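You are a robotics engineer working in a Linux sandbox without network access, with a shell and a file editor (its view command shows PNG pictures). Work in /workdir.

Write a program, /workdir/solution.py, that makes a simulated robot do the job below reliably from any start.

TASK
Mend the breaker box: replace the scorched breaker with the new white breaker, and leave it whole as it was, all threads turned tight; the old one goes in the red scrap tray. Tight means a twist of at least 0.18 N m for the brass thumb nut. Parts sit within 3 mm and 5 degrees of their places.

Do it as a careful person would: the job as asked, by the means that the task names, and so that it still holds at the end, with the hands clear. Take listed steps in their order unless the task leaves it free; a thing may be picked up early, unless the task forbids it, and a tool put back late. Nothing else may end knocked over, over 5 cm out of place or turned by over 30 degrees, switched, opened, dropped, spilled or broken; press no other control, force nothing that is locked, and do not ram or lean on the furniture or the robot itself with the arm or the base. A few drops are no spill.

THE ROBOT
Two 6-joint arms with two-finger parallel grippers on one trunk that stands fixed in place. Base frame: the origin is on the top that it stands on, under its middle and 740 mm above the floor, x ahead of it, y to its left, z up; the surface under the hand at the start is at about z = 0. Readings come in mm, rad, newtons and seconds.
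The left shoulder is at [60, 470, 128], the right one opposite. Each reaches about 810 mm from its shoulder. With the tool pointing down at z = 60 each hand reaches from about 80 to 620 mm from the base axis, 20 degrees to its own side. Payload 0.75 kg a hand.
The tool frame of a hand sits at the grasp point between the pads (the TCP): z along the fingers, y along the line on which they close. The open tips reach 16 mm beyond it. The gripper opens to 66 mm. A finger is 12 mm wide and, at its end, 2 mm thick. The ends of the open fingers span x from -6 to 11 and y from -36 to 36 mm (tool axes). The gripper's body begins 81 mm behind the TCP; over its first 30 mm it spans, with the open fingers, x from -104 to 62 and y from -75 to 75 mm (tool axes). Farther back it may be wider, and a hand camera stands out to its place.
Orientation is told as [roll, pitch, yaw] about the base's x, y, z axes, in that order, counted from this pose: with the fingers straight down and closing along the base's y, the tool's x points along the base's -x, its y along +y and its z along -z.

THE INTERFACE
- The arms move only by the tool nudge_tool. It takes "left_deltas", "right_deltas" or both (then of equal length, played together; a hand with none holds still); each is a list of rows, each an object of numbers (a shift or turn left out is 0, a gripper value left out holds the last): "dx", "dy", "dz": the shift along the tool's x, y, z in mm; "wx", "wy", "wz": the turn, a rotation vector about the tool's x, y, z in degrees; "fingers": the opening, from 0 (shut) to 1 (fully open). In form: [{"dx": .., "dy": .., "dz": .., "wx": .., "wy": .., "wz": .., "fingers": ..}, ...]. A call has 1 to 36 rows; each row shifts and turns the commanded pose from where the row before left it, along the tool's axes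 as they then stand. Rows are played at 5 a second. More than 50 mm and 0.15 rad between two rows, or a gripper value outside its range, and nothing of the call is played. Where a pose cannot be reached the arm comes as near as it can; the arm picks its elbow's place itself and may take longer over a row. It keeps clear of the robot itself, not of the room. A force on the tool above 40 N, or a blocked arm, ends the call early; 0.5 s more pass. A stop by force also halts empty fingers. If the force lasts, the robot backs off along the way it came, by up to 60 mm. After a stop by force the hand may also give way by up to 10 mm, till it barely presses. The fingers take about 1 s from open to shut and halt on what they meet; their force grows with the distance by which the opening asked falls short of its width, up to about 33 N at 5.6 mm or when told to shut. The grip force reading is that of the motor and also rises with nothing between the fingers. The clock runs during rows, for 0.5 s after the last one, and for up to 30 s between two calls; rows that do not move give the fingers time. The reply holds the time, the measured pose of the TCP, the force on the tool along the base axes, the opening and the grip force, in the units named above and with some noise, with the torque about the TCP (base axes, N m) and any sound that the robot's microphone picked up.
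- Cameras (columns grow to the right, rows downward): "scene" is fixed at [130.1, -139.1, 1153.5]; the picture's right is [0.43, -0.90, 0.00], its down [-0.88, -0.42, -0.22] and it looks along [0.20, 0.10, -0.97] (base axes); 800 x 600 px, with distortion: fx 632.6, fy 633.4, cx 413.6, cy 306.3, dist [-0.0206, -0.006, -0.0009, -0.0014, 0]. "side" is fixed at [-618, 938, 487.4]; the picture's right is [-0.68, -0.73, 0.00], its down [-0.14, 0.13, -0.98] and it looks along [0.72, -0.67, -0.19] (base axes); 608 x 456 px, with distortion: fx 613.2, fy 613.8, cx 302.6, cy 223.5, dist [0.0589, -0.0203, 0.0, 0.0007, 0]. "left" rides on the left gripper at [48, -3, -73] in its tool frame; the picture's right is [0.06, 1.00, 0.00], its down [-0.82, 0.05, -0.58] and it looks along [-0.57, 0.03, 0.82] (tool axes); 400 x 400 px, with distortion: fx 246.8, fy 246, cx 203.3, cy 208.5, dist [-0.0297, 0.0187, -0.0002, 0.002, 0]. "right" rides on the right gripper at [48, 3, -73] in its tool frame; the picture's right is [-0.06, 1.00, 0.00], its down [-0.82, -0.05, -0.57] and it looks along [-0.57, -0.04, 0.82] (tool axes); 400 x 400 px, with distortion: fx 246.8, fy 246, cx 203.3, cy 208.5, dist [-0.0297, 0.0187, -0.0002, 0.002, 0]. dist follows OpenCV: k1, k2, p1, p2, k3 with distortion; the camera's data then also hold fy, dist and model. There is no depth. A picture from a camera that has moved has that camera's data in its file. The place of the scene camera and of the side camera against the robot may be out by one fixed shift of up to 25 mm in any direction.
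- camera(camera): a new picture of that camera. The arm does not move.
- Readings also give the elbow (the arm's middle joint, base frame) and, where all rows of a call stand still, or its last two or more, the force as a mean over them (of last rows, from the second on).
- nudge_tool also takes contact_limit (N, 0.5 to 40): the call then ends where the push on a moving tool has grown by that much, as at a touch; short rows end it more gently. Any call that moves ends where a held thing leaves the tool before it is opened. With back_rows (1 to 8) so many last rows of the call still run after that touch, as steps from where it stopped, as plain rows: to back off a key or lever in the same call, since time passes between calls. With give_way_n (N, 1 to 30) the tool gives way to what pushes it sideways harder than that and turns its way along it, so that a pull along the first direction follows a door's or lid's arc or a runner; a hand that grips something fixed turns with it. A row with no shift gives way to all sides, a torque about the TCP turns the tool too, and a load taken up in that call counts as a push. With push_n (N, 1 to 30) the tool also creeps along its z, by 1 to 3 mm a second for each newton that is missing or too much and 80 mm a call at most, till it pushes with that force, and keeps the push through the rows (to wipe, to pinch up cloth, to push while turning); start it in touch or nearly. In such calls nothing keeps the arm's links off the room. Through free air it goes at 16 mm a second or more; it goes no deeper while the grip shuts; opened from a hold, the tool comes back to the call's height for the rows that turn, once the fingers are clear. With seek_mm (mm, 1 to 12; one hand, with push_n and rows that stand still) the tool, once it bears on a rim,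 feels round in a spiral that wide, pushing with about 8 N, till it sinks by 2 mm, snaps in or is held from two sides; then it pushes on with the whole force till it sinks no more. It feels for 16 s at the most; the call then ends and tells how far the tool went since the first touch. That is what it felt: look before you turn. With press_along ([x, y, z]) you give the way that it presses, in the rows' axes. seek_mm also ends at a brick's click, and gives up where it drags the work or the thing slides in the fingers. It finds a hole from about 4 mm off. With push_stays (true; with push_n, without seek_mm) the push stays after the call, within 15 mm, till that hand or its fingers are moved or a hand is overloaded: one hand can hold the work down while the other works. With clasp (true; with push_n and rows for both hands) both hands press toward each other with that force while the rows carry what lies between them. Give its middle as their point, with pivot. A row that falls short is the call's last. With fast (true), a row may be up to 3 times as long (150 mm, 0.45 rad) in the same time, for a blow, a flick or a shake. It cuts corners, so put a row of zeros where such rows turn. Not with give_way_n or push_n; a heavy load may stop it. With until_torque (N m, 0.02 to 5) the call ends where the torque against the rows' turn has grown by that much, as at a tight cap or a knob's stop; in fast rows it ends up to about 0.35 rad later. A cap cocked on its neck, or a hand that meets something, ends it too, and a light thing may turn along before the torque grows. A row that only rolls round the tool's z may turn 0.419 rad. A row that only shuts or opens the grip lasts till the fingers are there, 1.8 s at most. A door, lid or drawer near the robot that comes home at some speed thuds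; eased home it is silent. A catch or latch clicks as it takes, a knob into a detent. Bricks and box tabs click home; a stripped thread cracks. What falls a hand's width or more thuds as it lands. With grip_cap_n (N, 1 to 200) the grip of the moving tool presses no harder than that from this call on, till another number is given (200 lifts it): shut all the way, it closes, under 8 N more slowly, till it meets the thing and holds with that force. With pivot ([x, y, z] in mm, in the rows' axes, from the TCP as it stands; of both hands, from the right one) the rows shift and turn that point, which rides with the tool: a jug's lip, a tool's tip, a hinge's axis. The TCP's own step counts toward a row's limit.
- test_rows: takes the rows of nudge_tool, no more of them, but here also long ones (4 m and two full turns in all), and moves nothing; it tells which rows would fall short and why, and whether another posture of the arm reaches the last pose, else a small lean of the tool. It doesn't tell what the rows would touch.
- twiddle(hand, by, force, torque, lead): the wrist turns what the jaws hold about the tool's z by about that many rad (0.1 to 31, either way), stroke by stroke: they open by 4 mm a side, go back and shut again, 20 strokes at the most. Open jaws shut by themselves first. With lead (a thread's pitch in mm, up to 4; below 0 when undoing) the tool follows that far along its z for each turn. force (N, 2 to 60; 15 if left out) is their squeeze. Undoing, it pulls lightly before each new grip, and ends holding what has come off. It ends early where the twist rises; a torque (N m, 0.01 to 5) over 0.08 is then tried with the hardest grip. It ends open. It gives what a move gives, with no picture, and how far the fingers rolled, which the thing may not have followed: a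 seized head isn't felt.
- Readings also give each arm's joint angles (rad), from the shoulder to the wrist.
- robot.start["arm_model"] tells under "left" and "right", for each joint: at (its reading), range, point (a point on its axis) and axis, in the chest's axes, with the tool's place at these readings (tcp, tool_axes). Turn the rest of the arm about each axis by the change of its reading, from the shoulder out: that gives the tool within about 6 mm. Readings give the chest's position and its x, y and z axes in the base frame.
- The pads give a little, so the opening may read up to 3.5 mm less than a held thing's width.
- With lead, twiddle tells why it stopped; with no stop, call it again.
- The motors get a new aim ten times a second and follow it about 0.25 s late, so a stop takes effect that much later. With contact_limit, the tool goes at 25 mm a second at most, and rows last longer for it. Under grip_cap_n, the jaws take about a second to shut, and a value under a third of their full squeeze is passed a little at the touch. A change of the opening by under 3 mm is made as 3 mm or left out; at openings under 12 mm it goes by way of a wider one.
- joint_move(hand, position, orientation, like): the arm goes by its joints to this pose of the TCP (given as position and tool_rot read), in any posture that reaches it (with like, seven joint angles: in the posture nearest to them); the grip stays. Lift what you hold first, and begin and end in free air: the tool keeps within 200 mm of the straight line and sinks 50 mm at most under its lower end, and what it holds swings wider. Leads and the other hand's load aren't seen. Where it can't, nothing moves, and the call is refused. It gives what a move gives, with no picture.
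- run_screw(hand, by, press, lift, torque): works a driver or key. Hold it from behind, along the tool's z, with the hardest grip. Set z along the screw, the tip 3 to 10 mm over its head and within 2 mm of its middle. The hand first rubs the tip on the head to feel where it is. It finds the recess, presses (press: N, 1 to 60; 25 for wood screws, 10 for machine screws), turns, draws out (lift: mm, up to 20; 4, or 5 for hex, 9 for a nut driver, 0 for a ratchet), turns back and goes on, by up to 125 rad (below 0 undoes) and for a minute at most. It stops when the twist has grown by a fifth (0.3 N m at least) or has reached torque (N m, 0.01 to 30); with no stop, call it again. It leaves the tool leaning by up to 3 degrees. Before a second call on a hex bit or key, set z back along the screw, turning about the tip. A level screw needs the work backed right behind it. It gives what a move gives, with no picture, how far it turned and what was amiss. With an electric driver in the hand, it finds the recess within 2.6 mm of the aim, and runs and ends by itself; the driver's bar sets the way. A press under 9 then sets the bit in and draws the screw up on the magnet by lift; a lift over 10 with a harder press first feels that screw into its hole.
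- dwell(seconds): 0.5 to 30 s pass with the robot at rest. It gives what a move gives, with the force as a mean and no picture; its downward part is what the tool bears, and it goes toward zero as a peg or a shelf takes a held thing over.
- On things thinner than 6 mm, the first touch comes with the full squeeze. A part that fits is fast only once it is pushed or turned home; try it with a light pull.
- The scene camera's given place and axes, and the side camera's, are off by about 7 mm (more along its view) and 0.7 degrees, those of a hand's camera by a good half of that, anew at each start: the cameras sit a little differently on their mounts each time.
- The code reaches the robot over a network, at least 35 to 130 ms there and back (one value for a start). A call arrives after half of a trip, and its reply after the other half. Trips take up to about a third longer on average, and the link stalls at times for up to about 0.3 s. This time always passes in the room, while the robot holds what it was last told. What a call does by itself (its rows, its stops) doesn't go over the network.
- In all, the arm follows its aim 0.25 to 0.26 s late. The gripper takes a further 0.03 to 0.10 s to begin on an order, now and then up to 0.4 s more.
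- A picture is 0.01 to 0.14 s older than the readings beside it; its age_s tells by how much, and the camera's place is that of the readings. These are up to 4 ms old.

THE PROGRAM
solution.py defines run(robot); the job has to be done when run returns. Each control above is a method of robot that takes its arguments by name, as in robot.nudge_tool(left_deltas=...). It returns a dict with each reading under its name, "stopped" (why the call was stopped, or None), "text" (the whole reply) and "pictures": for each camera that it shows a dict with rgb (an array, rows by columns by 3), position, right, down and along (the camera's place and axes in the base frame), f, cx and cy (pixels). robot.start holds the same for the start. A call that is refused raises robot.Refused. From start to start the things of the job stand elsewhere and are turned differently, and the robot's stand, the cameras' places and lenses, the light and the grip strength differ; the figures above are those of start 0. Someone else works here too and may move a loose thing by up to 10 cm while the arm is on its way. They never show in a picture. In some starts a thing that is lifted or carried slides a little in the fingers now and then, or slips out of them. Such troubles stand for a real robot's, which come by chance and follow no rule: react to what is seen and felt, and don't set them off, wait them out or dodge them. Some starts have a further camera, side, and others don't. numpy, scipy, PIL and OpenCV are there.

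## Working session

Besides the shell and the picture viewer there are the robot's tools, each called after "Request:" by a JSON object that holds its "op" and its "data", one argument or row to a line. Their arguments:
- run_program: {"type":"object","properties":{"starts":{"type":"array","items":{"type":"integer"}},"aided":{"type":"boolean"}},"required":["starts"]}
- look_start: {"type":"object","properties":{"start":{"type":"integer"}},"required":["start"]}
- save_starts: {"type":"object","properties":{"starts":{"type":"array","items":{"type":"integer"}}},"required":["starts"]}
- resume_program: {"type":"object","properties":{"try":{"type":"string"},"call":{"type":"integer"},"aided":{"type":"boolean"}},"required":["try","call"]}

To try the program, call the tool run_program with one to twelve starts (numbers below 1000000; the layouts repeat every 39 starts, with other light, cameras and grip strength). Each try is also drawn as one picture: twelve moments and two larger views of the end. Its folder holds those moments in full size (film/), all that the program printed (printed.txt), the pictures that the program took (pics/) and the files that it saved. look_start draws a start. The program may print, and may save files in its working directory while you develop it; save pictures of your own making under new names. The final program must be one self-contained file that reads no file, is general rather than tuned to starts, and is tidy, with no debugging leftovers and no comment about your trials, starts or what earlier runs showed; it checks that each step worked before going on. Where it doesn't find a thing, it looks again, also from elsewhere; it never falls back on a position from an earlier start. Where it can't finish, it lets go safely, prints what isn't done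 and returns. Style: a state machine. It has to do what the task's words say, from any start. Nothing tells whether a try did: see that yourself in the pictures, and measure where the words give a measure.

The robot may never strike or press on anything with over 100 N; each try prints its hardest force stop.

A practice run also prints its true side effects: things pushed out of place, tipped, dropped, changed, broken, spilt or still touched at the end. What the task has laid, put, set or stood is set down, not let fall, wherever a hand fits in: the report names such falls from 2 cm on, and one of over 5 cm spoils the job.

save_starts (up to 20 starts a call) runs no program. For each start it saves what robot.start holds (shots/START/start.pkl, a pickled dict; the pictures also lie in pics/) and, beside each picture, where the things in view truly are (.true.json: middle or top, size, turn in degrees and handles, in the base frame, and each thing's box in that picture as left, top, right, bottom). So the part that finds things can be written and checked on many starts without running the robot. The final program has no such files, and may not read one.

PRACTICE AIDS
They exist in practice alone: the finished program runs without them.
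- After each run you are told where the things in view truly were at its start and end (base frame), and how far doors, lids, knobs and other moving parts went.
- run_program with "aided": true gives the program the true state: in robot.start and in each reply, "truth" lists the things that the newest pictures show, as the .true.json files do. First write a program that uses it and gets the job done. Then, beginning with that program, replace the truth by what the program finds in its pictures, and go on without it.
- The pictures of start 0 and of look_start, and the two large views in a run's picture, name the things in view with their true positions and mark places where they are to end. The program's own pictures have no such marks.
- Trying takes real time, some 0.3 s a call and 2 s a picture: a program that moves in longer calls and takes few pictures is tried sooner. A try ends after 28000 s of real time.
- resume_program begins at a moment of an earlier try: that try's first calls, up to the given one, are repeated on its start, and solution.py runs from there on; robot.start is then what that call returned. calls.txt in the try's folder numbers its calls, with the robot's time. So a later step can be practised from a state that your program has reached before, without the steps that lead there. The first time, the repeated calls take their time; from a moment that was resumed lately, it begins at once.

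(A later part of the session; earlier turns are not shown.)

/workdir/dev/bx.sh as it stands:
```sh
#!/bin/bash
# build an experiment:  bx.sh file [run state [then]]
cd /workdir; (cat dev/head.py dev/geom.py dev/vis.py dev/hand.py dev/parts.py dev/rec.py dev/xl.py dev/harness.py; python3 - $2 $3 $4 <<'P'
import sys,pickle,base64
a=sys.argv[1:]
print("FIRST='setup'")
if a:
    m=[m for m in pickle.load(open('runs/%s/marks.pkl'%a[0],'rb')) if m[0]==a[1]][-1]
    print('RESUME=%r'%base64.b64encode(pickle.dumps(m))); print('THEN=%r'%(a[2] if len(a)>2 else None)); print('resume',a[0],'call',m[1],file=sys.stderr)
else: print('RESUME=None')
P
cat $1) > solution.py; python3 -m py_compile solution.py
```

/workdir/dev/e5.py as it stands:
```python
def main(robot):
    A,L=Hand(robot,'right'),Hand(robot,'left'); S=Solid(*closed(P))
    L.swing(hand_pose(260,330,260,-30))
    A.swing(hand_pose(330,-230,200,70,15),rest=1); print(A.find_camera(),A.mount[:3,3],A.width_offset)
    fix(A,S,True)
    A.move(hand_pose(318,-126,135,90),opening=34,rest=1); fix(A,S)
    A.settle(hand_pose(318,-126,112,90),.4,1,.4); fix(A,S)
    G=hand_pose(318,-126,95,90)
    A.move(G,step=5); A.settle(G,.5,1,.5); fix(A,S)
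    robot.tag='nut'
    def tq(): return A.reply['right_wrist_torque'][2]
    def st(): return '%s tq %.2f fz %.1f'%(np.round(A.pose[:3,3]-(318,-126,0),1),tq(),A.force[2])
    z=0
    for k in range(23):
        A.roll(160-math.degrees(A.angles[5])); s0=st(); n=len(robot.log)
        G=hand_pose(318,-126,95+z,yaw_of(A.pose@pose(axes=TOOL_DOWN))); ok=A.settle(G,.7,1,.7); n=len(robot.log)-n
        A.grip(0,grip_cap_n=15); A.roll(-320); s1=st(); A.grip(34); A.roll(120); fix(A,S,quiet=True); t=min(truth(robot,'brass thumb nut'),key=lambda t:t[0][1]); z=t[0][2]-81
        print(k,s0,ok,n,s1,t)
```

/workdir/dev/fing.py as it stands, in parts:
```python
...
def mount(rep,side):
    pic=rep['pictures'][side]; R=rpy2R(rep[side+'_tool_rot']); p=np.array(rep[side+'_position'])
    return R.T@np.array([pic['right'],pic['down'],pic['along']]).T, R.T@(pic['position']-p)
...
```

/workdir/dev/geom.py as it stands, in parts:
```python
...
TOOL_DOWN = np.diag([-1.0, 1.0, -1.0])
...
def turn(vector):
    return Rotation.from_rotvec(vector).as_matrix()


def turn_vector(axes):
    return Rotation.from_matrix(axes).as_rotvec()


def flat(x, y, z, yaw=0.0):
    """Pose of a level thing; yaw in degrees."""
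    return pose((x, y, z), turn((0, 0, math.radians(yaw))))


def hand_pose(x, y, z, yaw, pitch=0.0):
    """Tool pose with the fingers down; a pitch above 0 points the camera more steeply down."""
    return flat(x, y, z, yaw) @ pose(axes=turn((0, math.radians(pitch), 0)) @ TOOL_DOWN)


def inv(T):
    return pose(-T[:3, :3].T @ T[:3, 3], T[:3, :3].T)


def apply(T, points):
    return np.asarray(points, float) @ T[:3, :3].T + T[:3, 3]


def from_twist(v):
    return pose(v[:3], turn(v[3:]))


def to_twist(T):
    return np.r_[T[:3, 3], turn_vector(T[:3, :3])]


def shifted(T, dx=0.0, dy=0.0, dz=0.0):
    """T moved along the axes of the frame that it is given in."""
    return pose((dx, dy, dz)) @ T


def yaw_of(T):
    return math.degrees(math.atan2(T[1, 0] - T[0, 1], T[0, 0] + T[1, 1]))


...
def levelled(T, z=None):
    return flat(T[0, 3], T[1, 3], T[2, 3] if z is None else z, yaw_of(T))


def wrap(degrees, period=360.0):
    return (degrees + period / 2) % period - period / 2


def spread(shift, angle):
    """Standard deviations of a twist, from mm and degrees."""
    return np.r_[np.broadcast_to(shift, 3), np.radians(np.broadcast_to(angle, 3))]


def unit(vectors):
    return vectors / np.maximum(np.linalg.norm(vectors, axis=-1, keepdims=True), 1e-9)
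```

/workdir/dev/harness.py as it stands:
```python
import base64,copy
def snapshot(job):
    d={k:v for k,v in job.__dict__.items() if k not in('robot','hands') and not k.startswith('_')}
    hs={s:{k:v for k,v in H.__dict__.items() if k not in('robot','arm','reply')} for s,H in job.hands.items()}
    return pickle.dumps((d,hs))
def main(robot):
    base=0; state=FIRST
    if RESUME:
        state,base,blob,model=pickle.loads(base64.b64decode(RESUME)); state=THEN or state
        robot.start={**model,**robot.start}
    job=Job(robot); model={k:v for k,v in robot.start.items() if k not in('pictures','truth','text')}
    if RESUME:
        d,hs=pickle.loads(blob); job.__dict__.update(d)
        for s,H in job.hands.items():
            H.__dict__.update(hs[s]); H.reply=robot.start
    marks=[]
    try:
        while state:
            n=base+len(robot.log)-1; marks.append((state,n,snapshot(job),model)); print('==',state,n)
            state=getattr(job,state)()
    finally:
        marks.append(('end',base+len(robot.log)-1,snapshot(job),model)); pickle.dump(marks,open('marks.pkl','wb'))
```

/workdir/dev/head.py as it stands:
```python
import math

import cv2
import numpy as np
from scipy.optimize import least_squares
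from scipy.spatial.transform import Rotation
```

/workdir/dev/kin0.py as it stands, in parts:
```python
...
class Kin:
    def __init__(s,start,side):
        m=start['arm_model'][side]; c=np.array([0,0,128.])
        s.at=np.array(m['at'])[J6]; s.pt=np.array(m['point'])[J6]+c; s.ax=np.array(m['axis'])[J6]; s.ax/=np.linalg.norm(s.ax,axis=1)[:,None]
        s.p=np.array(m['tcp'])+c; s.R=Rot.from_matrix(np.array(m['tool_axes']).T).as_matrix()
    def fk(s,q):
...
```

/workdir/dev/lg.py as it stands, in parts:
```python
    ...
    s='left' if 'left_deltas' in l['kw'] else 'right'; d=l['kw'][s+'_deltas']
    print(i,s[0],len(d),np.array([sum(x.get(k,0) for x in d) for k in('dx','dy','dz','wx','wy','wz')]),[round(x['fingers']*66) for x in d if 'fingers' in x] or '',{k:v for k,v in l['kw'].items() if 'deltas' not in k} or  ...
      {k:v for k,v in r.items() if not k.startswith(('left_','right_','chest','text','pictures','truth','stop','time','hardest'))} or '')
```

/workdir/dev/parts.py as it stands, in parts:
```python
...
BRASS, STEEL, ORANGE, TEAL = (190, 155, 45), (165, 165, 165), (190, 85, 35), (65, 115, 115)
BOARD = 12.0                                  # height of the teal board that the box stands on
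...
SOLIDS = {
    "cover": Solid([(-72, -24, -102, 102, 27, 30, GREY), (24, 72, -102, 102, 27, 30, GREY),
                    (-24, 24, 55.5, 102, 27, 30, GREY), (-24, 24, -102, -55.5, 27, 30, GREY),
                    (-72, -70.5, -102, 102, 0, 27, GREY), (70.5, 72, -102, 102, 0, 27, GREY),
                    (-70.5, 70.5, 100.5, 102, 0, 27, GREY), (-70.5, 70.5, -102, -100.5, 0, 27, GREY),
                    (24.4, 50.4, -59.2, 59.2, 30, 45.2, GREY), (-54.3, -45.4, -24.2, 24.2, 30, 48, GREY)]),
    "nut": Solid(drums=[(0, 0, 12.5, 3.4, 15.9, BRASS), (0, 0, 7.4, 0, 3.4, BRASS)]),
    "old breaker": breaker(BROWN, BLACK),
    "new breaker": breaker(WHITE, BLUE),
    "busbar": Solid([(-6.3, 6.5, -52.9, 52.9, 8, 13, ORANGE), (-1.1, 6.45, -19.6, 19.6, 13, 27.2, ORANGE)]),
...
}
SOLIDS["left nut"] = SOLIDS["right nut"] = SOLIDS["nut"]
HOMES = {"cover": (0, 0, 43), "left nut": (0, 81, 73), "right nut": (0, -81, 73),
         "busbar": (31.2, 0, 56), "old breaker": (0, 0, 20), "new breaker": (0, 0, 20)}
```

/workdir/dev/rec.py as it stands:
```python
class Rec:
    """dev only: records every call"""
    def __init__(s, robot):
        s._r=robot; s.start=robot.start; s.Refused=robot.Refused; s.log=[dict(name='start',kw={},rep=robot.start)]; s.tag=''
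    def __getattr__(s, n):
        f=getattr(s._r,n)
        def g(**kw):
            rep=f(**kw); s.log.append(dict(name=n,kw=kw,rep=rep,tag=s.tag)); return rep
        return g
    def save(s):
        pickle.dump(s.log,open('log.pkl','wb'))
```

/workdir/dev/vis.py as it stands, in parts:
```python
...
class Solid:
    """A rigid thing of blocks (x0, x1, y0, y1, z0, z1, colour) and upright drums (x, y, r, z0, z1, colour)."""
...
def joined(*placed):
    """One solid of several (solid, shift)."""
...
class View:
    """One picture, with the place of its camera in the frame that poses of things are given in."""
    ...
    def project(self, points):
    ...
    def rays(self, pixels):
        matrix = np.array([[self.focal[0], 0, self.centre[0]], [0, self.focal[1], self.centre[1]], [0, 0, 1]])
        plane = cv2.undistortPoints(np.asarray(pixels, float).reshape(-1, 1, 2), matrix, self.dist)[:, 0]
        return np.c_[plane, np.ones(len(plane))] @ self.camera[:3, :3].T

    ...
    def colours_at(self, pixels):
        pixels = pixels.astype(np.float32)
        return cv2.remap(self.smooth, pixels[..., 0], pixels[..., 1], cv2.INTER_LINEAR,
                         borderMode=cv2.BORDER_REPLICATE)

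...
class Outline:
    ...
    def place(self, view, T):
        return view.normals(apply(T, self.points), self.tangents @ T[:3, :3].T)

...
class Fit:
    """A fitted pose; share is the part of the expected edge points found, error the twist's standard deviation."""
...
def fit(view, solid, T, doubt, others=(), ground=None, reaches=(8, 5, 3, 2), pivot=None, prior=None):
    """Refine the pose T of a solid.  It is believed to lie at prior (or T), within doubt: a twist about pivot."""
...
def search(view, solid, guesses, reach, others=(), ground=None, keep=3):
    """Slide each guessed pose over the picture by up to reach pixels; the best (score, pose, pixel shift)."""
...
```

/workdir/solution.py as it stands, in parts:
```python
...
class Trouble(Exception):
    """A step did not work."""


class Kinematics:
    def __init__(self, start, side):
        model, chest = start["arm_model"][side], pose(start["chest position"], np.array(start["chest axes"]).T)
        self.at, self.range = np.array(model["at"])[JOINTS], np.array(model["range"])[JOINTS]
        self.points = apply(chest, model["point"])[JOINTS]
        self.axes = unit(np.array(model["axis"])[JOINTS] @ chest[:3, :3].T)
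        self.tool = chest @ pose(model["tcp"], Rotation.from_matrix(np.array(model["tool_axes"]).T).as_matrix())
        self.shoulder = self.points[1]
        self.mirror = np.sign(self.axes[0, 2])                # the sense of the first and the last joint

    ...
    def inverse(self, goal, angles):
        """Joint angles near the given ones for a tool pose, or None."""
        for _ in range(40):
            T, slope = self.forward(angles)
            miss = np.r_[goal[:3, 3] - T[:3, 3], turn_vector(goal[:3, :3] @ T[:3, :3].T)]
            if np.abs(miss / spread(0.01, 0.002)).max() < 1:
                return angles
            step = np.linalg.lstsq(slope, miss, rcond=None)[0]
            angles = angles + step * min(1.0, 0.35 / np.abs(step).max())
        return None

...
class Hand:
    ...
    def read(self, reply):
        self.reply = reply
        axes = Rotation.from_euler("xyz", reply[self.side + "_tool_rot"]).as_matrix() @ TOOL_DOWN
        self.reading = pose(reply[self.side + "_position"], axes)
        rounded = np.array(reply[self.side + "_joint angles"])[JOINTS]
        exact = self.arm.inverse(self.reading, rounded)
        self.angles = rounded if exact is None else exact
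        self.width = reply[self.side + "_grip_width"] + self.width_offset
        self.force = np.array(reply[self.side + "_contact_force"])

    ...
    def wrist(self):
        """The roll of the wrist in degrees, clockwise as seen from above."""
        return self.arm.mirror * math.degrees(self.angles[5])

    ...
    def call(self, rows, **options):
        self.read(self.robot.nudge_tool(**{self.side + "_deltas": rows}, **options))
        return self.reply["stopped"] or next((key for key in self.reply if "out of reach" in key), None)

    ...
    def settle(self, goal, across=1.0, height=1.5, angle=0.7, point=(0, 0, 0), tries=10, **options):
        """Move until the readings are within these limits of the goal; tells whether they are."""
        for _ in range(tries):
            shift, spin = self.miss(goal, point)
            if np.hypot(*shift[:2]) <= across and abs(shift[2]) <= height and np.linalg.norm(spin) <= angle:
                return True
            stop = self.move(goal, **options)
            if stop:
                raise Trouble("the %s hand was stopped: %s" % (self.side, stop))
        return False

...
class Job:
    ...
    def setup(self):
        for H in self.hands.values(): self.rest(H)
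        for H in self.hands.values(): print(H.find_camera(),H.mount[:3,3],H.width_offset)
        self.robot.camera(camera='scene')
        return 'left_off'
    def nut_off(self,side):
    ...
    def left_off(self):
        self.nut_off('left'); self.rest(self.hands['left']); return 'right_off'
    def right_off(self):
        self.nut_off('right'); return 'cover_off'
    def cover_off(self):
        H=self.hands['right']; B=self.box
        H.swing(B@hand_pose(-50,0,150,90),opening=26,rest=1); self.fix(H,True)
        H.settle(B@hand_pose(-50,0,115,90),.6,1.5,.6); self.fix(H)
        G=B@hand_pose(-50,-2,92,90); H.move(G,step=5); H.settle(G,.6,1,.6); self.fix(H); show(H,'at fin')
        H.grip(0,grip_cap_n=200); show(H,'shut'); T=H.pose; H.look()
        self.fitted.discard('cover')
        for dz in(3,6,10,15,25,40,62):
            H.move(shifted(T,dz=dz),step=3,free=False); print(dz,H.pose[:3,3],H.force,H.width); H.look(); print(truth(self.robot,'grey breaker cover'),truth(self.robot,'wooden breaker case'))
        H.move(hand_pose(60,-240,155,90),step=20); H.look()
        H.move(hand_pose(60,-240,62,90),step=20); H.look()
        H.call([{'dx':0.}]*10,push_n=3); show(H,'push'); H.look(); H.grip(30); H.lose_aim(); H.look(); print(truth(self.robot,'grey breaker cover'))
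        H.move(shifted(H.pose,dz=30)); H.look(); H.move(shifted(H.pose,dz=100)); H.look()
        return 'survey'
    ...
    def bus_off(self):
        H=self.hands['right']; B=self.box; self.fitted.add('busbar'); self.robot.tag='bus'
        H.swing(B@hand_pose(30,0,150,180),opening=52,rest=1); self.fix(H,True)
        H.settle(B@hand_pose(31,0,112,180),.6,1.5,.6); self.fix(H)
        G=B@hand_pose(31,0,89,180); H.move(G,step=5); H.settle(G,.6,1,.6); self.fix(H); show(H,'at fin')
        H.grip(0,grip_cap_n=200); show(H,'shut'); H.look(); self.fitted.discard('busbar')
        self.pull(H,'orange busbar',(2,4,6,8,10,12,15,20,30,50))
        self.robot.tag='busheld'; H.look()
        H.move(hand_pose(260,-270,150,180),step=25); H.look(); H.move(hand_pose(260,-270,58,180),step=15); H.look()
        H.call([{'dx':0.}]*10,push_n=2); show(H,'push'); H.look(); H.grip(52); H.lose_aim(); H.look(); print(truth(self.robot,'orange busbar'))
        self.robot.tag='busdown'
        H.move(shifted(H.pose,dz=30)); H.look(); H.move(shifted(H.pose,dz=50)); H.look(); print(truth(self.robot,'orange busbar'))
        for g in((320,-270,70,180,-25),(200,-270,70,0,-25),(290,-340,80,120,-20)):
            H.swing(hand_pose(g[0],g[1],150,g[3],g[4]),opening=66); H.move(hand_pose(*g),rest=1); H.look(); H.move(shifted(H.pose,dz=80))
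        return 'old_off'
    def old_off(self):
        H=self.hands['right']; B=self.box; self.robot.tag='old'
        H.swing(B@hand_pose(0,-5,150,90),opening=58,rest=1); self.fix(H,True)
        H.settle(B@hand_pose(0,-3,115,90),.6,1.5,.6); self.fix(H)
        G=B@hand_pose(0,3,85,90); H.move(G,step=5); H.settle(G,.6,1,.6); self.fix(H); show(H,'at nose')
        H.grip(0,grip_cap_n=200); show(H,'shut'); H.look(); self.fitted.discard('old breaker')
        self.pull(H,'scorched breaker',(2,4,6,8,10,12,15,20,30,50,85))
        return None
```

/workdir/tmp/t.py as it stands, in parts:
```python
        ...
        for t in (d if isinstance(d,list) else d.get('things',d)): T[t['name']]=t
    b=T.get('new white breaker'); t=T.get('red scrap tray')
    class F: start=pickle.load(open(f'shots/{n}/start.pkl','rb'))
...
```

```bash
cd /workdir; cat > dev/hand.py <<'E'
# --------------------------------------------------------------------------
# Moving: a hand with soft joints whose readings are corrected by its camera.
# --------------------------------------------------------------------------
FULL_OPENING = 66.0
FINGER_EDGES = (((8.4, 1.9, 15.9), (13.4, 12.7, -8.8), 14),      # outline of one finger; y from its pad
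                ((8.4, -0.1, 15.9), (-1.4, -0.1, 15.9), 6),
                ((-1.4, -0.1, 15.9), (-22.1, 5.7, -40.8), 22))
FINGER_HULL = np.array([(9.6, -1, 17), (-3, -1, 17), (-28, 6, -50), (-28, 60, -50), (19, 60, -50), (19, 28, -32)])
MOUNTS = {"left": pose((48, -3, -73), turn((-0.4902, -0.4611, 1.4598))),
          "right": pose((48, 3, -73), turn((-0.4691, -0.4983, 1.5745)))}
JOINTS = [0, 1, 3, 4, 5, 6]
JOINT_PLAY = np.radians([0.14, 0.7, 0.45, 0.1, 0.25, 0.25])      # how far a joint trails its aim, at first guess
JOINT_JERK = np.radians([0.03, 0.12, 0.07, 0.04, 0.05, 0.08])    # scatter of a step that goes on the same way
JOINT_STILL = np.radians([0.015, 0.03, 0.03, 0.05, 0.04, 0.08])  # smaller steps are left out
ELBOW_ROOM = 22.0                                                # how far an elbow may stand out beyond its shoulder
STILL = {"dx": 0.0}


class Trouble(Exception):
    """A step did not work."""


class Kinematics:
    def __init__(self, start, side):
        model, chest = start["arm_model"][side], pose(start["chest position"], np.array(start["chest axes"]).T)
        self.at, self.range = np.array(model["at"])[JOINTS], np.array(model["range"])[JOINTS]
        self.points = apply(chest, model["point"])[JOINTS]
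        self.axes = unit(np.array(model["axis"])[JOINTS] @ chest[:3, :3].T)
        self.tool = chest @ pose(model["tcp"], Rotation.from_matrix(np.array(model["tool_axes"]).T).as_matrix())
        self.shoulder = self.points[1]
        self.mirror = np.sign(self.axes[0, 2])                   # the sense of the first and the last joint

    def forward(self, angles):
        """The tool's pose, its slope by each joint, and the elbow's place."""
        T, axes, points = np.eye(4), [], []
        for axis, point, spin in zip(self.axes, self.points, turn(self.axes * (angles - self.at)[:, None])):
            axes.append(T[:3, :3] @ axis)
            points.append(apply(T, point))
            T = T @ pose(point - spin @ point, spin)
        T = T @ self.tool
        return T, np.hstack([np.cross(axes, T[:3, 3] - np.array(points)), axes]).T, points[2]

    def inverse(self, goal, angles):
        """Joint angles near the given ones for a tool pose, or None."""
        for _ in range(40):
            T, slope, _ = self.forward(angles)
            miss = np.r_[goal[:3, 3] - T[:3, 3], turn_vector(goal[:3, :3] @ T[:3, :3].T)]
            if np.abs(miss / spread(0.01, 0.002)).max() < 1:
                return angles
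            step = np.linalg.lstsq(slope, miss, rcond=None)[0]
            angles = angles + step * min(1.0, 0.35 / np.abs(step).max())
        return None

    def allows(self, angles, margin=0.03):
        return (angles is not None and (angles > self.range[:, 0] + margin).all() and (angles < self.range[:, 1] - margin).all()
                and abs(self.forward(angles)[2][1]) < abs(self.shoulder[1]) + ELBOW_ROOM)


class Hand:
    def __init__(self, robot, side):
        self.robot, self.side = robot, side
        self.arm = Kinematics(robot.start, side)
        self.mount = MOUNTS[side]
        self.shift, self.tilt = np.zeros(3), np.eye(3)       # true pose against the read one
        self.width_offset = 0.0
        self.lag = {1: JOINT_PLAY.copy(), -1: -JOINT_PLAY}   # aim less angle, for each way a joint goes
        self.going = np.zeros(6)                             # the way each joint went last; 0 amid its play
        self.load, self.grasp = None, None                   # the part held, and its pose in the tool frame
        self.read(robot.start)
        self.aim = self.angles.copy()

    def read(self, reply):
        self.reply = reply
        axes = Rotation.from_euler("xyz", reply[self.side + "_tool_rot"]).as_matrix() @ TOOL_DOWN
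        self.reading = pose(reply[self.side + "_position"], axes)
        rounded = np.array(reply[self.side + "_joint angles"])[JOINTS]
        exact = self.arm.inverse(self.reading, rounded)
        self.angles = rounded if exact is None else exact
        self.width = reply[self.side + "_grip_width"] + self.width_offset
        self.force = np.array(reply[self.side + "_contact_force"])
        self.twist = reply[self.side + "_wrist_torque"][2]

    @property
    def pose(self):
        return pose(self.reading[:3, 3] + self.shift, self.tilt @ self.reading[:3, :3])

    @property
    def yaw(self):
        return yaw_of(self.pose @ pose(axes=TOOL_DOWN))

    @property
    def wrist(self):
        """The roll of the wrist in degrees, clockwise as seen from above."""
        return self.arm.mirror * math.degrees(self.angles[5])

    def as_read(self, T):
        return pose(T[:3, 3] - self.shift, self.tilt.T @ T[:3, :3])

    def correct(self, true_pose):
        self.shift = true_pose[:3, 3] - self.reading[:3, 3]
        self.tilt = true_pose[:3, :3] @ self.reading[:3, :3].T

    # ---- planning ----

    def posture(self, goal):
        """The joint angles with the elbow up that give a true pose, or None."""
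        goal = self.as_read(goal)
        heading = math.atan2(*(goal[:3, 3] - self.arm.shoulder)[1::-1])
        roll = math.radians(wrap(math.degrees(heading) - yaw_of(goal @ pose(axes=TOOL_DOWN))))
        angles = self.arm.inverse(goal, np.array([self.arm.mirror * heading, 0.3, 1.5, 0.0, 1.35, self.arm.mirror * roll]))
        return angles if self.arm.allows(angles) else None

    def within_reach(self, goal):
        """The goal, with the fingers leant away from the shoulder as far as the reach asks."""
        axis = np.cross(unit((goal[:3, 3] - self.arm.shoulder) * (1, 1, 0)), (0, 0, 1))
        for lean in np.radians(np.arange(0, 31, 3)):
            leant = pose(goal[:3, 3], turn(lean * axis) @ goal[:3, :3])
            angles = self.posture(leant)
            if angles is not None and angles[2] > 0.45:
                return leant
        return goal

    def way_to(self, goal, step, angle_step=5.5):
        """Joint angles along the straight way to a true pose, turning round the side that the wrist allows."""
        goal, start = self.as_read(goal), self.reading
        spin = turn_vector(goal[:3, :3] @ start[:3, :3].T)
        line = goal[:3, 3] - start[:3, 3]
        size = np.linalg.norm(spin)
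        for spin in (spin, spin * (1 - 2 * math.pi / size)) if size > 0.5 else (spin,):
            count = max(1, math.ceil(np.linalg.norm(line) / step), math.ceil(np.degrees(np.linalg.norm(spin)) / angle_step))
            way = [self.angles]
            for part in np.arange(1, count + 1) / count:
                way.append(self.arm.inverse(pose(start[:3, 3] + part * line, turn(part * spin) @ start[:3, :3]), way[-1]))
                if not self.arm.allows(way[-1]):
                    break
            else:
                return way[1:]
        return None

    # ---- moving ----

    def call(self, rows, **options):
        """Play rows; returns why they stopped early, or None."""
        self.read(self.robot.nudge_tool(**{self.side + "_deltas": rows}, **options))
        stop = self.reply["stopped"] or next((key for key in self.reply if "out of reach" in key), None)
        if stop or "push_n" in options:
            self.aim, self.going = self.slack(), np.zeros(6)
        return stop

    def slack(self):
        """The aim that leaves each joint amid its play."""
        return self.angles + (self.lag[1] + self.lag[-1]) / 2

    def rows_to(self, aim):
        def rows_for(change):
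            twist = to_twist(change)
            if np.linalg.norm(twist[:3]) > 48 or np.linalg.norm(twist[3:]) > 0.145:
                half = from_twist(twist / 2)
                return rows_for(half) + rows_for(inv(half) @ change)
            return [dict(zip(("dx", "dy", "dz", "wx", "wy", "wz"), np.r_[twist[:3], np.degrees(twist[3:])].tolist()))]

        before, self.aim = self.aim, aim
        return rows_for(inv(self.arm.forward(before)[0]) @ self.arm.forward(aim)[0])

    def follow(self, way, opening=None, rest=0, free=True, **options):
        """Pass through joint angles, each joint's aim leading by its play."""
        if way is None:
            raise Trouble("the %s hand cannot reach its goal" % self.side)
        before, at, going, rows = self.angles, self.angles, np.zeros(6), []
        for angles in way:
            moving = np.abs(angles - at) > JOINT_STILL
            going, at = np.where(moving, np.sign(angles - at), going), np.where(moving, angles, at)
            rows += self.rows_to(np.where(moving, angles + np.where(going > 0, self.lag[1], self.lag[-1]), self.aim))
        self.going = np.where(going == 0, self.going, going)
        if opening is not None:
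            rows[0]["fingers"] = opening / FULL_OPENING
        rows += [STILL] * rest
        for first in range(0, len(rows), 36):
            stop = self.call(rows[first:first + 36], **options)
            if stop:
                raise Trouble("the %s hand was stopped: %s" % (self.side, stop))
        if free:
            self.learn_play(going, self.angles - before)

    def learn_play(self, going, gone):
        lag = self.aim - self.angles
        for j in np.flatnonzero(going):
            way = int(going[j])
            change = lag[j] - self.lag[way][j]
            if abs(gone[j]) > 0.05:
                self.lag[way][j] += change
                self.lag[-way][j] += change
            elif gone[j] * way > JOINT_STILL[j] or gone[j] * way < -0.003:
                self.lag[way][j] += 0.7 * change
            else:
                self.lag[way][j] += change + 0.1 * way * JOINT_PLAY[j]
            half = (self.lag[1][j] - self.lag[-1][j]) / 2
            self.lag[-way][j] = self.lag[way][j] - 2 * way * np.clip(half, 0.3 * JOINT_PLAY[j], 1.6 * JOINT_PLAY[j])

    def move(self, goal, step=30.0, **options):
        """Go straight to a true pose."""
        self.follow(self.way_to(goal, step), **options)

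    def swing(self, goal, **options):
        """Go to about a true pose through free air, all joints turning evenly."""
        end = self.posture(self.within_reach(goal))
        count = 0 if end is None else math.ceil(np.abs((end - self.angles) / (0.06, 0.06, 0.08, 0.12, 0.12, 0.13)).max())
        self.follow(np.linspace(self.angles, end, count + 1)[1:] if count else None, **options)

    def miss(self, goal, point=(0, 0, 0)):
        """The twist that would bring a point of the tool to where the goal has it."""
        now = self.pose
        return np.r_[apply(goal, point) - apply(now, point), turn_vector(goal[:3, :3] @ now[:3, :3].T)]

    def adjust(self, goal, limits, point=(0, 0, 0), **options):
        """One small move toward a goal, by those joints that bring more than they scatter."""
        slope = self.arm.forward(self.angles)[1]
        slope[:3] += np.cross(slope[3:].T, self.pose[:3, :3] @ point).T
        slope, miss = slope / limits[:, None], self.miss(goal, point) / limits

        def plan(used):
            step = np.linalg.lstsq(slope * used, miss, rcond=1e-7)[0] * used
            scatter = np.where(step * self.going > 0, JOINT_JERK, JOINT_JERK + 0.2 * JOINT_PLAY) * used
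            return ((miss - slope @ step) ** 2).sum() + ((slope * scatter) ** 2).sum(), step

        step = min(map(plan, np.array(list(itertools.product((0, 1), repeat=6)))[1:]), key=lambda each: each[0])[1]
        self.follow([self.angles + step * min(1.0, 0.12 / np.abs(step).max())], **options)

    def settle(self, goal, across=1.0, height=2.0, angle=0.8, point=(0, 0, 0), tries=10):
        """Adjust until the hand is within these limits of the goal; tells whether it is."""
        limits = spread((across, across, height), angle)
        for left in range(tries, -1, -1):
            miss = self.miss(goal, point) / limits
            if max(np.hypot(*miss[:2]), abs(miss[2]), np.linalg.norm(miss[3:])) <= 1:
                return True
            if left:
                self.adjust(goal, limits, point)
        return False

    def fingers_row(self, opening):
        return {"fingers": opening / FULL_OPENING}

    def roll_rows(self, degrees, step=23.5):
        """Rows that turn the wrist alone; above 0 is clockwise as seen from above."""
        count = math.ceil(abs(degrees) / step)
        self.aim[5] += self.arm.mirror * math.radians(degrees)
        self.going[5] = self.arm.mirror * np.sign(degrees)
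        return [{"wz": degrees / count}] * count

    def relax_rows(self):
        """Rows that take the strain off the joints, so that a jolt moves none of them."""
        self.going = np.zeros(6)
        return self.rows_to(self.slack())

    def open(self, opening):
        self.load = None
        self.call([self.fingers_row(opening), STILL])

    def shut(self, force):
        self.call(self.relax_rows() + [self.fingers_row(0), STILL], grip_cap_n=force)

    # ---- its camera ----

    def look(self):
        view = View(self.robot.camera(camera=self.side)["pictures"][self.side], self.pose @ self.mount)
        for side in (-1, 1):
            hull = view.project(apply(self.pose, (FINGER_HULL + (0, self.width / 2, 0)) * (1, side, 1)))
            cv2.fillConvexPoly(view.free, cv2.convexHull(np.round(hull).astype(np.int32)), 0)
        return view

    def find_camera(self):
        """Fit the camera's place on the hand to the outline of the fingers at three openings; tells whether it fits."""
        shots = []
        for opening in (18.0, 42.0, FULL_OPENING):
            self.open(opening)
            self.call([STILL])
            shots.append((View(self.robot.camera(camera=self.side)["pictures"][self.side]), self.width - self.width_offset))
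        parts = [np.linspace(0.15, 0.9, count)[:, None] for *_, count in FINGER_EDGES]
        line = np.vstack([np.add(a, part * np.subtract(b, a)) for (a, b, _), part in zip(FINGER_EDGES, parts)])
        along = np.vstack([np.tile(unit(np.subtract(b, a)), (count, 1)) for a, b, count in FINGER_EDGES])

        def both(points, width=0.0):
            return np.vstack([(points + (0, width / 2, 0)) * (1, side, 1) for side in (-1, 1)])

        def outline(view, width, v):
            view.camera = pose(v[:3] + MOUNTS[self.side][:3, 3], turn(v[3:6]) @ MOUNTS[self.side][:3, :3])
            pixels, normals = view.normals(both(line, width + v[6]), both(along))
            inside = view.project(both(np.tile((-3.0, 10.0, -10.0), (len(line), 1)), width))
            return pixels, normals * np.sign(((pixels - inside) * normals).sum(1, keepdims=True))

        def misses(v):
            return np.concatenate([((outline(*shot, v)[0] - found) * normals).sum(1)
                                   for shot, (found, normals) in zip(shots, edges)])

        doubt, v = np.r_[spread(4.0, 0.25), 0.4], np.zeros(7)
        grid = np.stack(np.meshgrid(*[np.arange(-15, 15.1, 1.5)] * 3), -1).reshape(-1, 1, 3)
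        score = 0.0
        for view, width in shots:
            normals = outline(view, width, v)[1]
            pixels = view.project((both(line, width) - grid).reshape(-1, 3)).reshape(len(grid), -1, 2)
            rise = view.colours_at(pixels + 4 * normals).max(2) - view.colours_at(pixels - 4 * normals).max(2)
            score = score + np.clip(rise, -20, 60).sum(1)
        v[:3] = grid[score.argmax(), 0]
        for reach in (7, 4, 2):
            edges = []
            for view, width in shots:
                pixels, normals = outline(view, width, v)
                offsets, steps, _ = view.steps(pixels, normals, reach)
                rise = np.maximum(steps.mean(2), 0)
                weight = rise ** 4 * (np.abs(offsets - offsets[rise.argmax(1), None]) < 2.1) + 1e-9
                edges.append((pixels + normals * ((weight @ offsets) / weight.sum(1))[:, None], normals))
            v = least_squares(lambda v: np.r_[np.arcsinh(misses(v) / 0.4), 0.5 * v / doubt], v, x_scale=doubt).x
        if (np.abs(misses(v)) < 0.7).mean() < 0.7:
            return False
        outline(*shots[0], v)
        self.mount, self.width_offset = shots[0][0].camera, v[6]
        return True


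E
sed -i 's/^import math$/import itertools\nimport math/' dev/head.py
cat > dev/xl.py <<'E'
# dev: experiment layer
import pickle
np.set_printoptions(precision=1,suppress=True,linewidth=200)
BOX=flat(318,-45,0)
def align(view,solid,T,reach=45,ground=None,others=(),doubt=spread(10,4)):
    C=view.camera; G=[C@pose(axes=turn((0,0,math.radians(a))))@inv(C)@T for a in(-4,0,4)]
    best=Fit(T)
    for sc,Tg,c,d in search(view,solid,G,reach,others,ground,keep=2):
        a,b=unit(view.rays([c,c+d])); Tg=pose(C[:3,3])@pose(axes=turn(np.cross(a,b)))@pose(-C[:3,3])@Tg
        f=fit(view,solid,Tg,doubt,others,ground,reaches=(10,8,5,3,2,2))
        if f.share>best.share: best=f
    return best
def extra(rep): return {k:v for k,v in rep.items() if v is not None and not k.startswith(('left_','right_','chest','right joints','left joints','text','pictures','truth','hardest','stops so','time_s'))}
def tw(T): v=to_twist(T); return np.r_[v[:3],np.degrees(v[3:])]
def show(H,tag=''):
    T=H.pose; print(tag,T[:3,3],np.degrees(Rotation.from_matrix(T[:3,:3]@TOOL_DOWN).as_euler('xyz')),'f',H.force,'tq',H.twist,'w %.1f'%H.width,extra(H.reply) or '')
def truth(robot,name,k=None):
    for l in robot.log[::-1]:
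        t=[x for x in l['rep'].get('truth',[]) if x['name']==name]
        if t: return [(x['centre'],x['yaw'],x['tilt']) for x in t]
JL=[]
_learn=Hand.learn_play
_follow=Hand.follow
def _f(self,way,*a,**k):
    g=self.going.copy(); b=self.angles.copy(); _follow(self,way,*a,**k)
    if len(way)==1 and k.get('free',True): JL.append((self.side,g,way[0]-b,self.angles-b,(self.lag[1]-self.lag[-1])/2))
Hand.follow=_f
def run(robot):
    robot=Rec(robot)
    try: main(robot)
    finally: robot.save(); pickle.dump(JL,open('joints.pkl','wb'))
E
cat >> dev/parts.py <<'E'
BOARD_EDGE = Solid([(0, 60, -120, 120, 0, BOARD, TEAL)])
TABLE = (190, 170, 140)
E
cat > dev/job0.py <<'E'
GRASPS={'cover':(hand_pose(-49.85,-2,50.5,90),26,200),'busbar':(hand_pose(6,0,33.5,0),52,200),'old breaker':(hand_pose(0,3,65,90),58,200),'new breaker':(hand_pose(0,3,65,90),58,200),
        'left nut':(hand_pose(0,0,22,-90),36,20),'right nut':(hand_pose(0,0,22,0),36,20)}
TRUE={'cover':'grey breaker cover','busbar':'orange busbar','old breaker':'scorched breaker','new breaker':'new white breaker','left nut':'brass thumb nut','right nut':'brass thumb nut'}
class Job:
    def __init__(self, robot):
        self.robot=robot
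        self.hands={s:Hand(robot,s) for s in('left','right')}
        self.box=BOX; self.fitted={'cover','left nut','right nut','old breaker','busbar'}; self.places={}
    def tr(self,name): return truth(self.robot,TRUE[name])
    def solid(self):
        return joined((SOLIDS['case'],(0,0,0)),*[(SOLIDS[n],HOMES[n]) for n in sorted(self.fitted)])
    def home(self,name): return self.box@pose(HOMES[name])
    def see_load(self,H,v):
        if not H.load: return []
        f=fit(v,SOLIDS[H.load],H.pose@H.grasp,spread((2,.7,2),(1.5,4,1.5)),[(self.solid(),self.box)],pivot=H.pose)
        print('  load %.2f %d'%(f.share,f.count),tw(inv(H.pose)@f.pose@inv(H.grasp)),f.error[:3],np.degrees(f.error[3:]))
        if f.share>.35: H.grasp=inv(H.pose)@f.pose
        return [(SOLIDS[H.load],H.pose@H.grasp)]
    def fix(self,H,wide=False,quiet=False):
        v=H.look(); others=self.see_load(H,v); S=self.solid()
        f=align(v,S,self.box,others=others) if wide else fit(v,S,self.box,spread(3,1.5),others,pivot=H.pose)
        if f.share>.4:
            G=self.box@inv(f.pose); H.correct(G@H.pose); v.camera=G@v.camera
        if not quiet or f.share<.5: print('  fix %.2f %d'%(f.share,f.count),H.shift,np.degrees(turn_vector(H.tilt)))
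        return v
    def spot(self,H,name,wide=False):
        v=H.look(); T=self.places[name]; big=name in('cover','new breaker'); t=3 if big else .4
        doubt=spread((6,6,3),(t,8 if name=='busbar' else t,6))
        f=align(v,SOLIDS[name],T,30,doubt=doubt) if wide else fit(v,SOLIDS[name],T,doubt)
        print('  spot %.2f %d'%(f.share,f.count),tw(inv(T)@f.pose))
        if big:
            self.places[name]=levelled(f.pose,T[2,3]); H.correct(self.places[name]@inv(f.pose)@H.pose)
        else: self.places[name]=f.pose
    def rest(self,H):
        s=1 if H.side=='left' else -1
        H.swing(hand_pose(310,s*440,290,0))
    def setup(self):
        for H in self.hands.values(): self.rest(H)
        for H in self.hands.values(): print(H.find_camera(),H.mount[:3,3],H.width_offset)
        self.robot.camera(camera='scene')
        return 'left_off'
    def settle(self,H,*a,**k):
        n=len(self.robot.log); ok=H.settle(*a,**k); print('  settle',ok,len(self.robot.log)-n,H.miss(a[0],k.get('point',(0,0,0)))*[1,1,1,57.3,57.3,57.3])
    def reach_in(self,H,name,T):
        g,opening,force=GRASPS[name]; G=T@g
        H.swing(shifted(G,dz=65),opening=opening,rest=1); self.fix(H,True)
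        H.move(shifted(G,dz=28)); self.fix(H); self.settle(H,shifted(G,dz=24),.8,4,.8)
        H.move(G,step=6); self.settle(H,G,.8,1.5,.8)
    def take_out(self,H,name,lift):
        self.reach_in(H,name,self.home(name)); self.fix(H); H.shut(GRASPS[name][2]); show(H,'shut')
        self.fitted.discard(name); H.load,H.grasp=name,inv(H.pose)@self.home(name)
        T=H.pose; H.move(shifted(T,dz=20),step=3,free=False); show(H,'up'); H.move(shifted(T,dz=lift),step=8); show(H,'up'); self.fix(H)
    def lower(self,H,T,push=2):
        G=T@inv(H.grasp); H.move(shifted(G,dz=20),step=20); self.settle(H,shifted(G,dz=15),1.5,4,1); H.move(shifted(G,dz=4),step=5); H.call([STILL]*6,push_n=push); show(H,'down')
    def put(self,H,name,T):
        self.places[name]=levelled(H.pose@H.grasp,T[2,3]); H.open(GRASPS[name][1]); H.look(); H.move(shifted(H.pose,dz=25),step=10); H.look(); print(self.tr(name)); H.move(H.within_reach(shifted(H.pose,dz=160-H.pose[2,3])))
    def stroke(self,H,G,start,by,force):
        H.call([H.fingers_row(34)]+H.roll_rows(start-H.wrist))
        H.settle(G@hand_pose(0,0,0,H.yaw-yaw_of(G)),1,2,1.2)
        H.call(H.relax_rows()+[H.fingers_row(0)]+H.roll_rows(by),grip_cap_n=force)
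    def nut_off(self,side):
        H=self.hands[side]; s=1 if side=='left' else -1; name=side+' nut'; B=self.box
        H.swing(B@hand_pose(0,s*100,160,-s*90),opening=34,rest=1); self.fix(H,True)
        H.move(B@hand_pose(0,s*81,118,-s*90)); self.fix(H); self.settle(H,B@hand_pose(0,s*81,114,-s*90),.8,4,.8)
        H.move(B@hand_pose(0,s*81,95.5,-s*90),step=5)
        self.fitted.discard(name)
        for k in range(7): self.stroke(H,B@flat(0,s*81,95+k*.9),162,-324,20)
        H.call([H.fingers_row(34)]+H.roll_rows(s*35+60-H.wrist)); self.fix(H)
        self.settle(H,B@hand_pose(0,s*81,101,H.yaw),.7,1.5,.8)
        H.shut(20); H.call(H.roll_rows(-60)); T=H.pose; H.load,H.grasp=name,inv(T)@shifted(self.home(name),dz=6)
        H.move(shifted(T,dz=30),step=3,free=False); self.fix(H)
        T=B@flat(0,165,12) if s>0 else flat(150,-55,0); yaw=-90 if s>0 else 0
        H.move(hand_pose(T[0,3],T[1,3],135,yaw)); T=levelled(H.pose@H.grasp,T[2,3]); self.lower(H,T); self.fix(H); self.put(H,name,T)
    def left_off(self):
        self.nut_off('left'); self.rest(self.hands['left']); return 'right_off'
    def right_off(self):
        self.nut_off('right'); return 'cover_off'
    def cover_off(self):
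        H=self.hands['right']; self.take_out(H,'cover',62); T=flat(105,-195,0)
        H.move(shifted(T@inv(H.grasp),dz=105),step=20); self.lower(H,T); self.put(H,'cover',T)
        return 'bus_off'
    def bus_off(self):
        H=self.hands['right']; self.take_out(H,'busbar',50); T=self.box@flat(-125-6.5-3,50,0)
        H.move(shifted(T@inv(H.grasp),dz=105),step=25); self.fix(H,True); H.move(shifted(T@inv(H.grasp),dz=25),step=20); v=self.fix(H)
        E=self.box@flat(-125,50,0); f=fit(v,BOARD_EDGE,E,spread((4,.01,.3),(.1,.01,1)),[(SOLIDS['busbar'],H.pose@H.grasp)],TABLE); print('edge',f.share,f.count,tw(inv(E)@f.pose))
        T=levelled(f.pose,0)@flat(-6.5-3,0,0); self.lower(H,T,1); self.fix(H); print(tw(inv(T)@H.pose@H.grasp))
        H.move(H.pose@pose((-3,0,0)),step=1,free=False); self.fix(H); print(tw(inv(T)@H.pose@H.grasp)); self.put(H,'busbar',T)
        return 'old_off'
    def old_off(self):
        H=self.hands['right']; self.take_out(H,'old breaker',82); T=flat(428,-365,16)
        H.move(shifted(T@inv(H.grasp),dz=86),step=25); self.lower(H,T); self.put(H,'old breaker',T)
        return 'new_take'
    def pick(self,H,name):
        g,opening,force=GRASPS[name]
        H.swing(shifted(self.places[name]@g,dz=max(70,165-(self.places[name]@g)[2,3])),opening=opening,rest=1)
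        H.move(shifted(self.places[name]@g,dz=60),rest=1)
        if name not in('cover','new breaker'): self.fix(H,True)
        self.spot(H,name,True)
        H.move(shifted(self.places[name]@g,dz=30)); self.spot(H,name); G=self.places[name]@g; self.settle(H,shifted(G,dz=26),.8,4,.8)
        H.move(G,step=6); self.spot(H,name); G=self.places[name]@g; self.settle(H,G,.8,1.5,.8)
        T=H.pose; H.shut(force); show(H,'shut'); H.load,H.grasp=name,inv(T)@self.places[name]
        H.move(shifted(H.pose,dz=20),step=6); self.see_load(H,H.look()); print(self.tr(name))
    def new_take(self):
        H=self.hands['right']; (x,y,z),yaw,_=self.tr('new breaker')[0]; self.places['new breaker']=flat(x,y,12,yaw+90)
        self.pick(H,'new breaker'); H.move(H.within_reach(shifted(H.pose,dz=175-H.pose[2,3])))
        return 'new_in'
    def hover(self,H,name,height,across=.5):
        def goal(h): return shifted(self.home(name),dz=h)@inv(H.grasp)
        H.move(goal(height+12),step=25,rest=1); self.fix(H,True)
        H.move(goal(height+4),step=5); self.fix(H)
        self.settle(H,goal(height),across,2.5,.5,point=H.grasp[:3,3]); self.fix(H)
        self.settle(H,goal(height),across,2.5,.5,point=H.grasp[:3,3])
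    def sink(self,H,name,heights,across=.5):
        for h in heights:
            G=shifted(self.home(name),dz=h)@inv(H.grasp); H.adjust(G,spread((across,across,2),.5),H.grasp[:3,3],free=False)
            print(h,tw(inv(self.home(name))@H.pose@H.grasp),H.force,extra(H.reply) or '')
    def press(self,H,name,forces,rows=8):
        for n in forces:
            H.call([STILL]*rows,push_n=n); print('push',n,tw(inv(self.home(name))@H.pose@H.grasp),H.force,extra(H.reply) or ''); self.fix(H); print(tw(inv(self.home(name))@H.pose@H.grasp),self.tr(name))
    def leave(self,H,name):
        H.open(GRASPS[name][1]); self.fitted.add(name); H.move(shifted(H.pose,dz=25),step=8); self.fix(H); print(self.tr(name)); H.move(shifted(H.pose,dz=160-H.pose[2,3]))
    def new_in(self):
        H=self.hands['right']; name='new breaker'; self.hover(H,name,77)
        self.sink(H,name,(72,67,62,56,48,40,30,20,12,6)); self.fix(H); self.press(H,name,(4,8,14,20)); self.leave(H,name)
        return 'bus_take'
    def bus_take(self):
        H=self.hands['right']; self.pick(H,'busbar'); H.move(shifted(H.pose,dz=150-H.pose[2,3])); return 'bus_in'
    def bus_in(self):
        H=self.hands['right']; name='busbar'; H.move(shifted(self.home(name),dz=60)@inv(H.grasp)); self.hover(H,name,13)
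        self.sink(H,name,(10,7,4)); self.fix(H); self.press(H,name,(4,8,14,20)); self.leave(H,name)
        return 'cover_take'
    def cover_take(self):
        H=self.hands['right']; self.pick(H,'cover'); H.move(shifted(H.pose,dz=160-H.pose[2,3])); return 'cover_in'
    def cover_in(self):
        H=self.hands['right']; name='cover'; H.move(shifted(self.home(name),dz=66)@inv(H.grasp),step=20); self.hover(H,name,30)
        self.sink(H,name,(26,22,18,14,9,4)); self.fix(H); self.press(H,name,(3,)); self.leave(H,name)
        return 'right_take'
    def right_take(self):
        H=self.hands['right']; self.pick(H,'right nut'); H.move(shifted(H.pose,dz=140-H.pose[2,3])); return 'right_in'
    def right_in(self):
        H=self.hands['right']; name='right nut'; H.move(self.box@hand_pose(0,-81,140,90)); H.grasp=H.grasp@flat(0,0,0,-yaw_of(inv(self.box)@H.pose@H.grasp))
        self.hover(H,name,22,.4)
        self.sink(H,name,(19,16,13,10),.4); self.fix(H); self.press(H,name,(2,))
        return None
E
dev/bx.sh dev/job0.py
```

```text
(no output)
```

Request:
{"op": "run_program", "data": {
  "starts": [2],
  "aided": true
}}

```text
start 2: the program crashed; ended at 202 s after 112 calls; force stops 0; side effects: none; picture: runs/012_start2/film.png
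truly, at the start (base frame, mm): grey breaker cover middle [318.0, -45.0, 67.0], turned -90.0 degrees; grey main switch middle [318.0, -9.0, 57.0], turned -90.0 degrees; new white breaker middle [360.0, -208.0, 49.0], turned -170.0 degrees; cream lighting breaker middle [318.0, -81.0, 57.0], turned -90.0 degrees; orange busbar middle [349.0, -45.0, 70.0], turned -90.0 degrees; brass thumb nut middle [318.0, 36.0, 81.0], turned -90.0 degrees; brass thumb nut middle [318.0, -126.0, 81.0], turned -90.0 degrees; scorched breaker middle [318.0, -45.0, 57.0], turned -90.0 degrees; red scrap tray inside top [428.0, -365.0, 16.0], turned -90.0 degrees; wooden breaker case middle [318.0, -45.0, 51.0], turned -90.0 degrees; teal kit board middle [358.0, -45.0, 19.0], turned -90.0 degrees; red scrap tray middle [428.0, -365.0, 30.0], turned -90.0 degrees; fuse board leaflet middle [636.0, 120.0, 133.0], turned -90.0 degrees; breaker box leaflet middle [636.0, -320.0, 133.0], turned -90.0 degrees
truly, at the end (base frame, mm): grey breaker cover middle [317.0, -45.0, 67.0], turned -90.0 degrees; grey main switch middle [317.0, -9.0, 57.0], turned -90.0 degrees; new white breaker middle [360.0, -208.0, 49.0], turned -169.0 degrees; cream lighting breaker middle [318.0, -81.0, 57.0], turned -90.0 degrees; orange busbar middle [349.0, -44.0, 70.0], turned -90.0 degrees; brass thumb nut middle [318.0, 122.0, 20.0], turned 78.0 degrees; brass thumb nut middle [212.0, -70.0, 22.0], turned -11.0 degrees; scorched breaker middle [317.0, -45.0, 57.0], turned -90.0 degrees; red scrap tray inside top [428.0, -365.0, 16.0], turned -90.0 degrees; wooden breaker case middle [317.0, -45.0, 51.0], turned -90.0 degrees; teal kit board middle [358.0, -45.0, 19.0], turned -90.0 degrees; green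 t-shirt middle [277.0, 507.0, 29.0], its own corners (two of the hem, then the upper outer ends) [[191.0, 506.0, 6.0], [275.0, 474.0, 18.0], [254.0, 606.0, 5.0], [261.0, 433.0, 5.0]], the middle of its top edge [343.0, 594.0, 7.0], 19% lying open; blue wash tub middle [404.0, 510.0, 25.0], turned -90.0 degrees; red scrap tray middle [428.0, -365.0, 30.0], turned -90.0 degrees
 46.6  -4.8 -71.2] 0.21299565033186127
True [ 46.8   1.6 -65.5] 0.10909403997609991
== left_off 21
  fix 0.79 916 [ 3.9 -0.  -1. ] [ 2.4 -3.  -1.6]
  fix 0.78 756 [ 2.9  0.  -2.1] [ 2.6 -2.9 -2. ]
  settle True 1 [-0.5  0.6  0.3  0.3 -0.2 -0.3]
  fix 0.74 177 [ 3.2  0.  -2.1] [ 2.3 -3.2 -2.4]
  settle True 8 [-0.4 -0.2  0.1  0.1  0.   0.2]
  load 0.65 35 [-1.4 -0.2  1.4 -0.3 -1.4  0. ] [0.5 0.3 0.5] [1.1 1.8 1.5]
  fix 0.79 646 [ 4.  -0.1 -2.1] [ 2.5 -3.1 -2.2]
  settle True 1 [ 0.8  0.9 -1.   0.4  0.1  0.2]
down [320.  121.1  33.7] [ -0.3   1.6 -89.5] f [-1.1  1.2  6. ] tq 0.01 w 25.3 
  load 0.80 43 [ 0.1 -0.1  0.3 -0.3 -0.9  0. ] [0.4 0.3 0.4] [1.1 1.1 1.5]
  fix 1.00 53 [ 4.  -3.6 -5.6] [ 1.8 -3.4 -2.6]
[([318.0, 122.0, 20.0], 78.0, 0), ([318.0, -126.0, 81.0], -90.0, 0)]
== right_off 72
  fix 0.74 711 [ 2.4 -1.8 -1.1] [-1.4 -1.3 -2.3]
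  fix 0.81 718 [ 2.2 -1.8 -1.4] [-1.5 -1.2 -2.1]
  settle True 2 [ 0.1 -0.5  1.1  0.   0.1 -0.2]
  fix 0.78 157 [ 1.8 -1.9 -1.5] [-1.2 -1.3 -2. ]
  settle False 10 [-0.6  0.   0.4 -1.1  0.7 -0. ]
  load 0.75 38 [-0.7  0.1  1.4  0.2 -3.9  0. ] [0.3 0.2 0.5] [1.  0.9 1.5]
  fix 0.74 543 [ 2.5 -1.7 -1.3] [-1.3 -1.1 -2. ]
Traceback (most recent call last):
  File "solution.py", line 734, in run
    try: main(robot)
         ~~~~^^^^^^^
  File "solution.py", line 755, in main
    state=getattr(job,state)()
  File "solution.py", line 836, in right_off
    self.nut_off('right'); return 'cover_off'
    ~~~~~~~~~~~~^^^^^^^^^
  File "solution.py", line 832, in nut_off
    H.move(hand_pose(T[0,3],T[1,3],135,yaw)); T=levelled(H.pose@H.grasp,T[2,3]); self.lower(H,T); self.fix(H); self.put(H,name,T)
    ~~~~~~^^^^^^^^^^^^^^^^^^^^^^^^^^^^^^^^^^
  File "solution.py", line 536, in move
    self.follow(self.way_to(goal, step), **options)
    ~~~~~~~~~~~^^^^^^^^^^^^^^^^^^^^^^^^^^^^^^^^^^^^
  File "solution.py", line 729, in _f
    g=self.going.copy(); b=self.angles.copy(); _follow(self,way,*a,**k)
                                               ~~~~~~~^^^^^^^^^^^^^^^^^
  File "solution.py", line 515, in follow
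    raise Trouble("the %s hand was stopped: %s" % (self.side, stop))
<run_path>.Trouble: the right hand was stopped: stopped in row 13 (right hand): the held thing left the tool; the commanded pose is now the measured one
```

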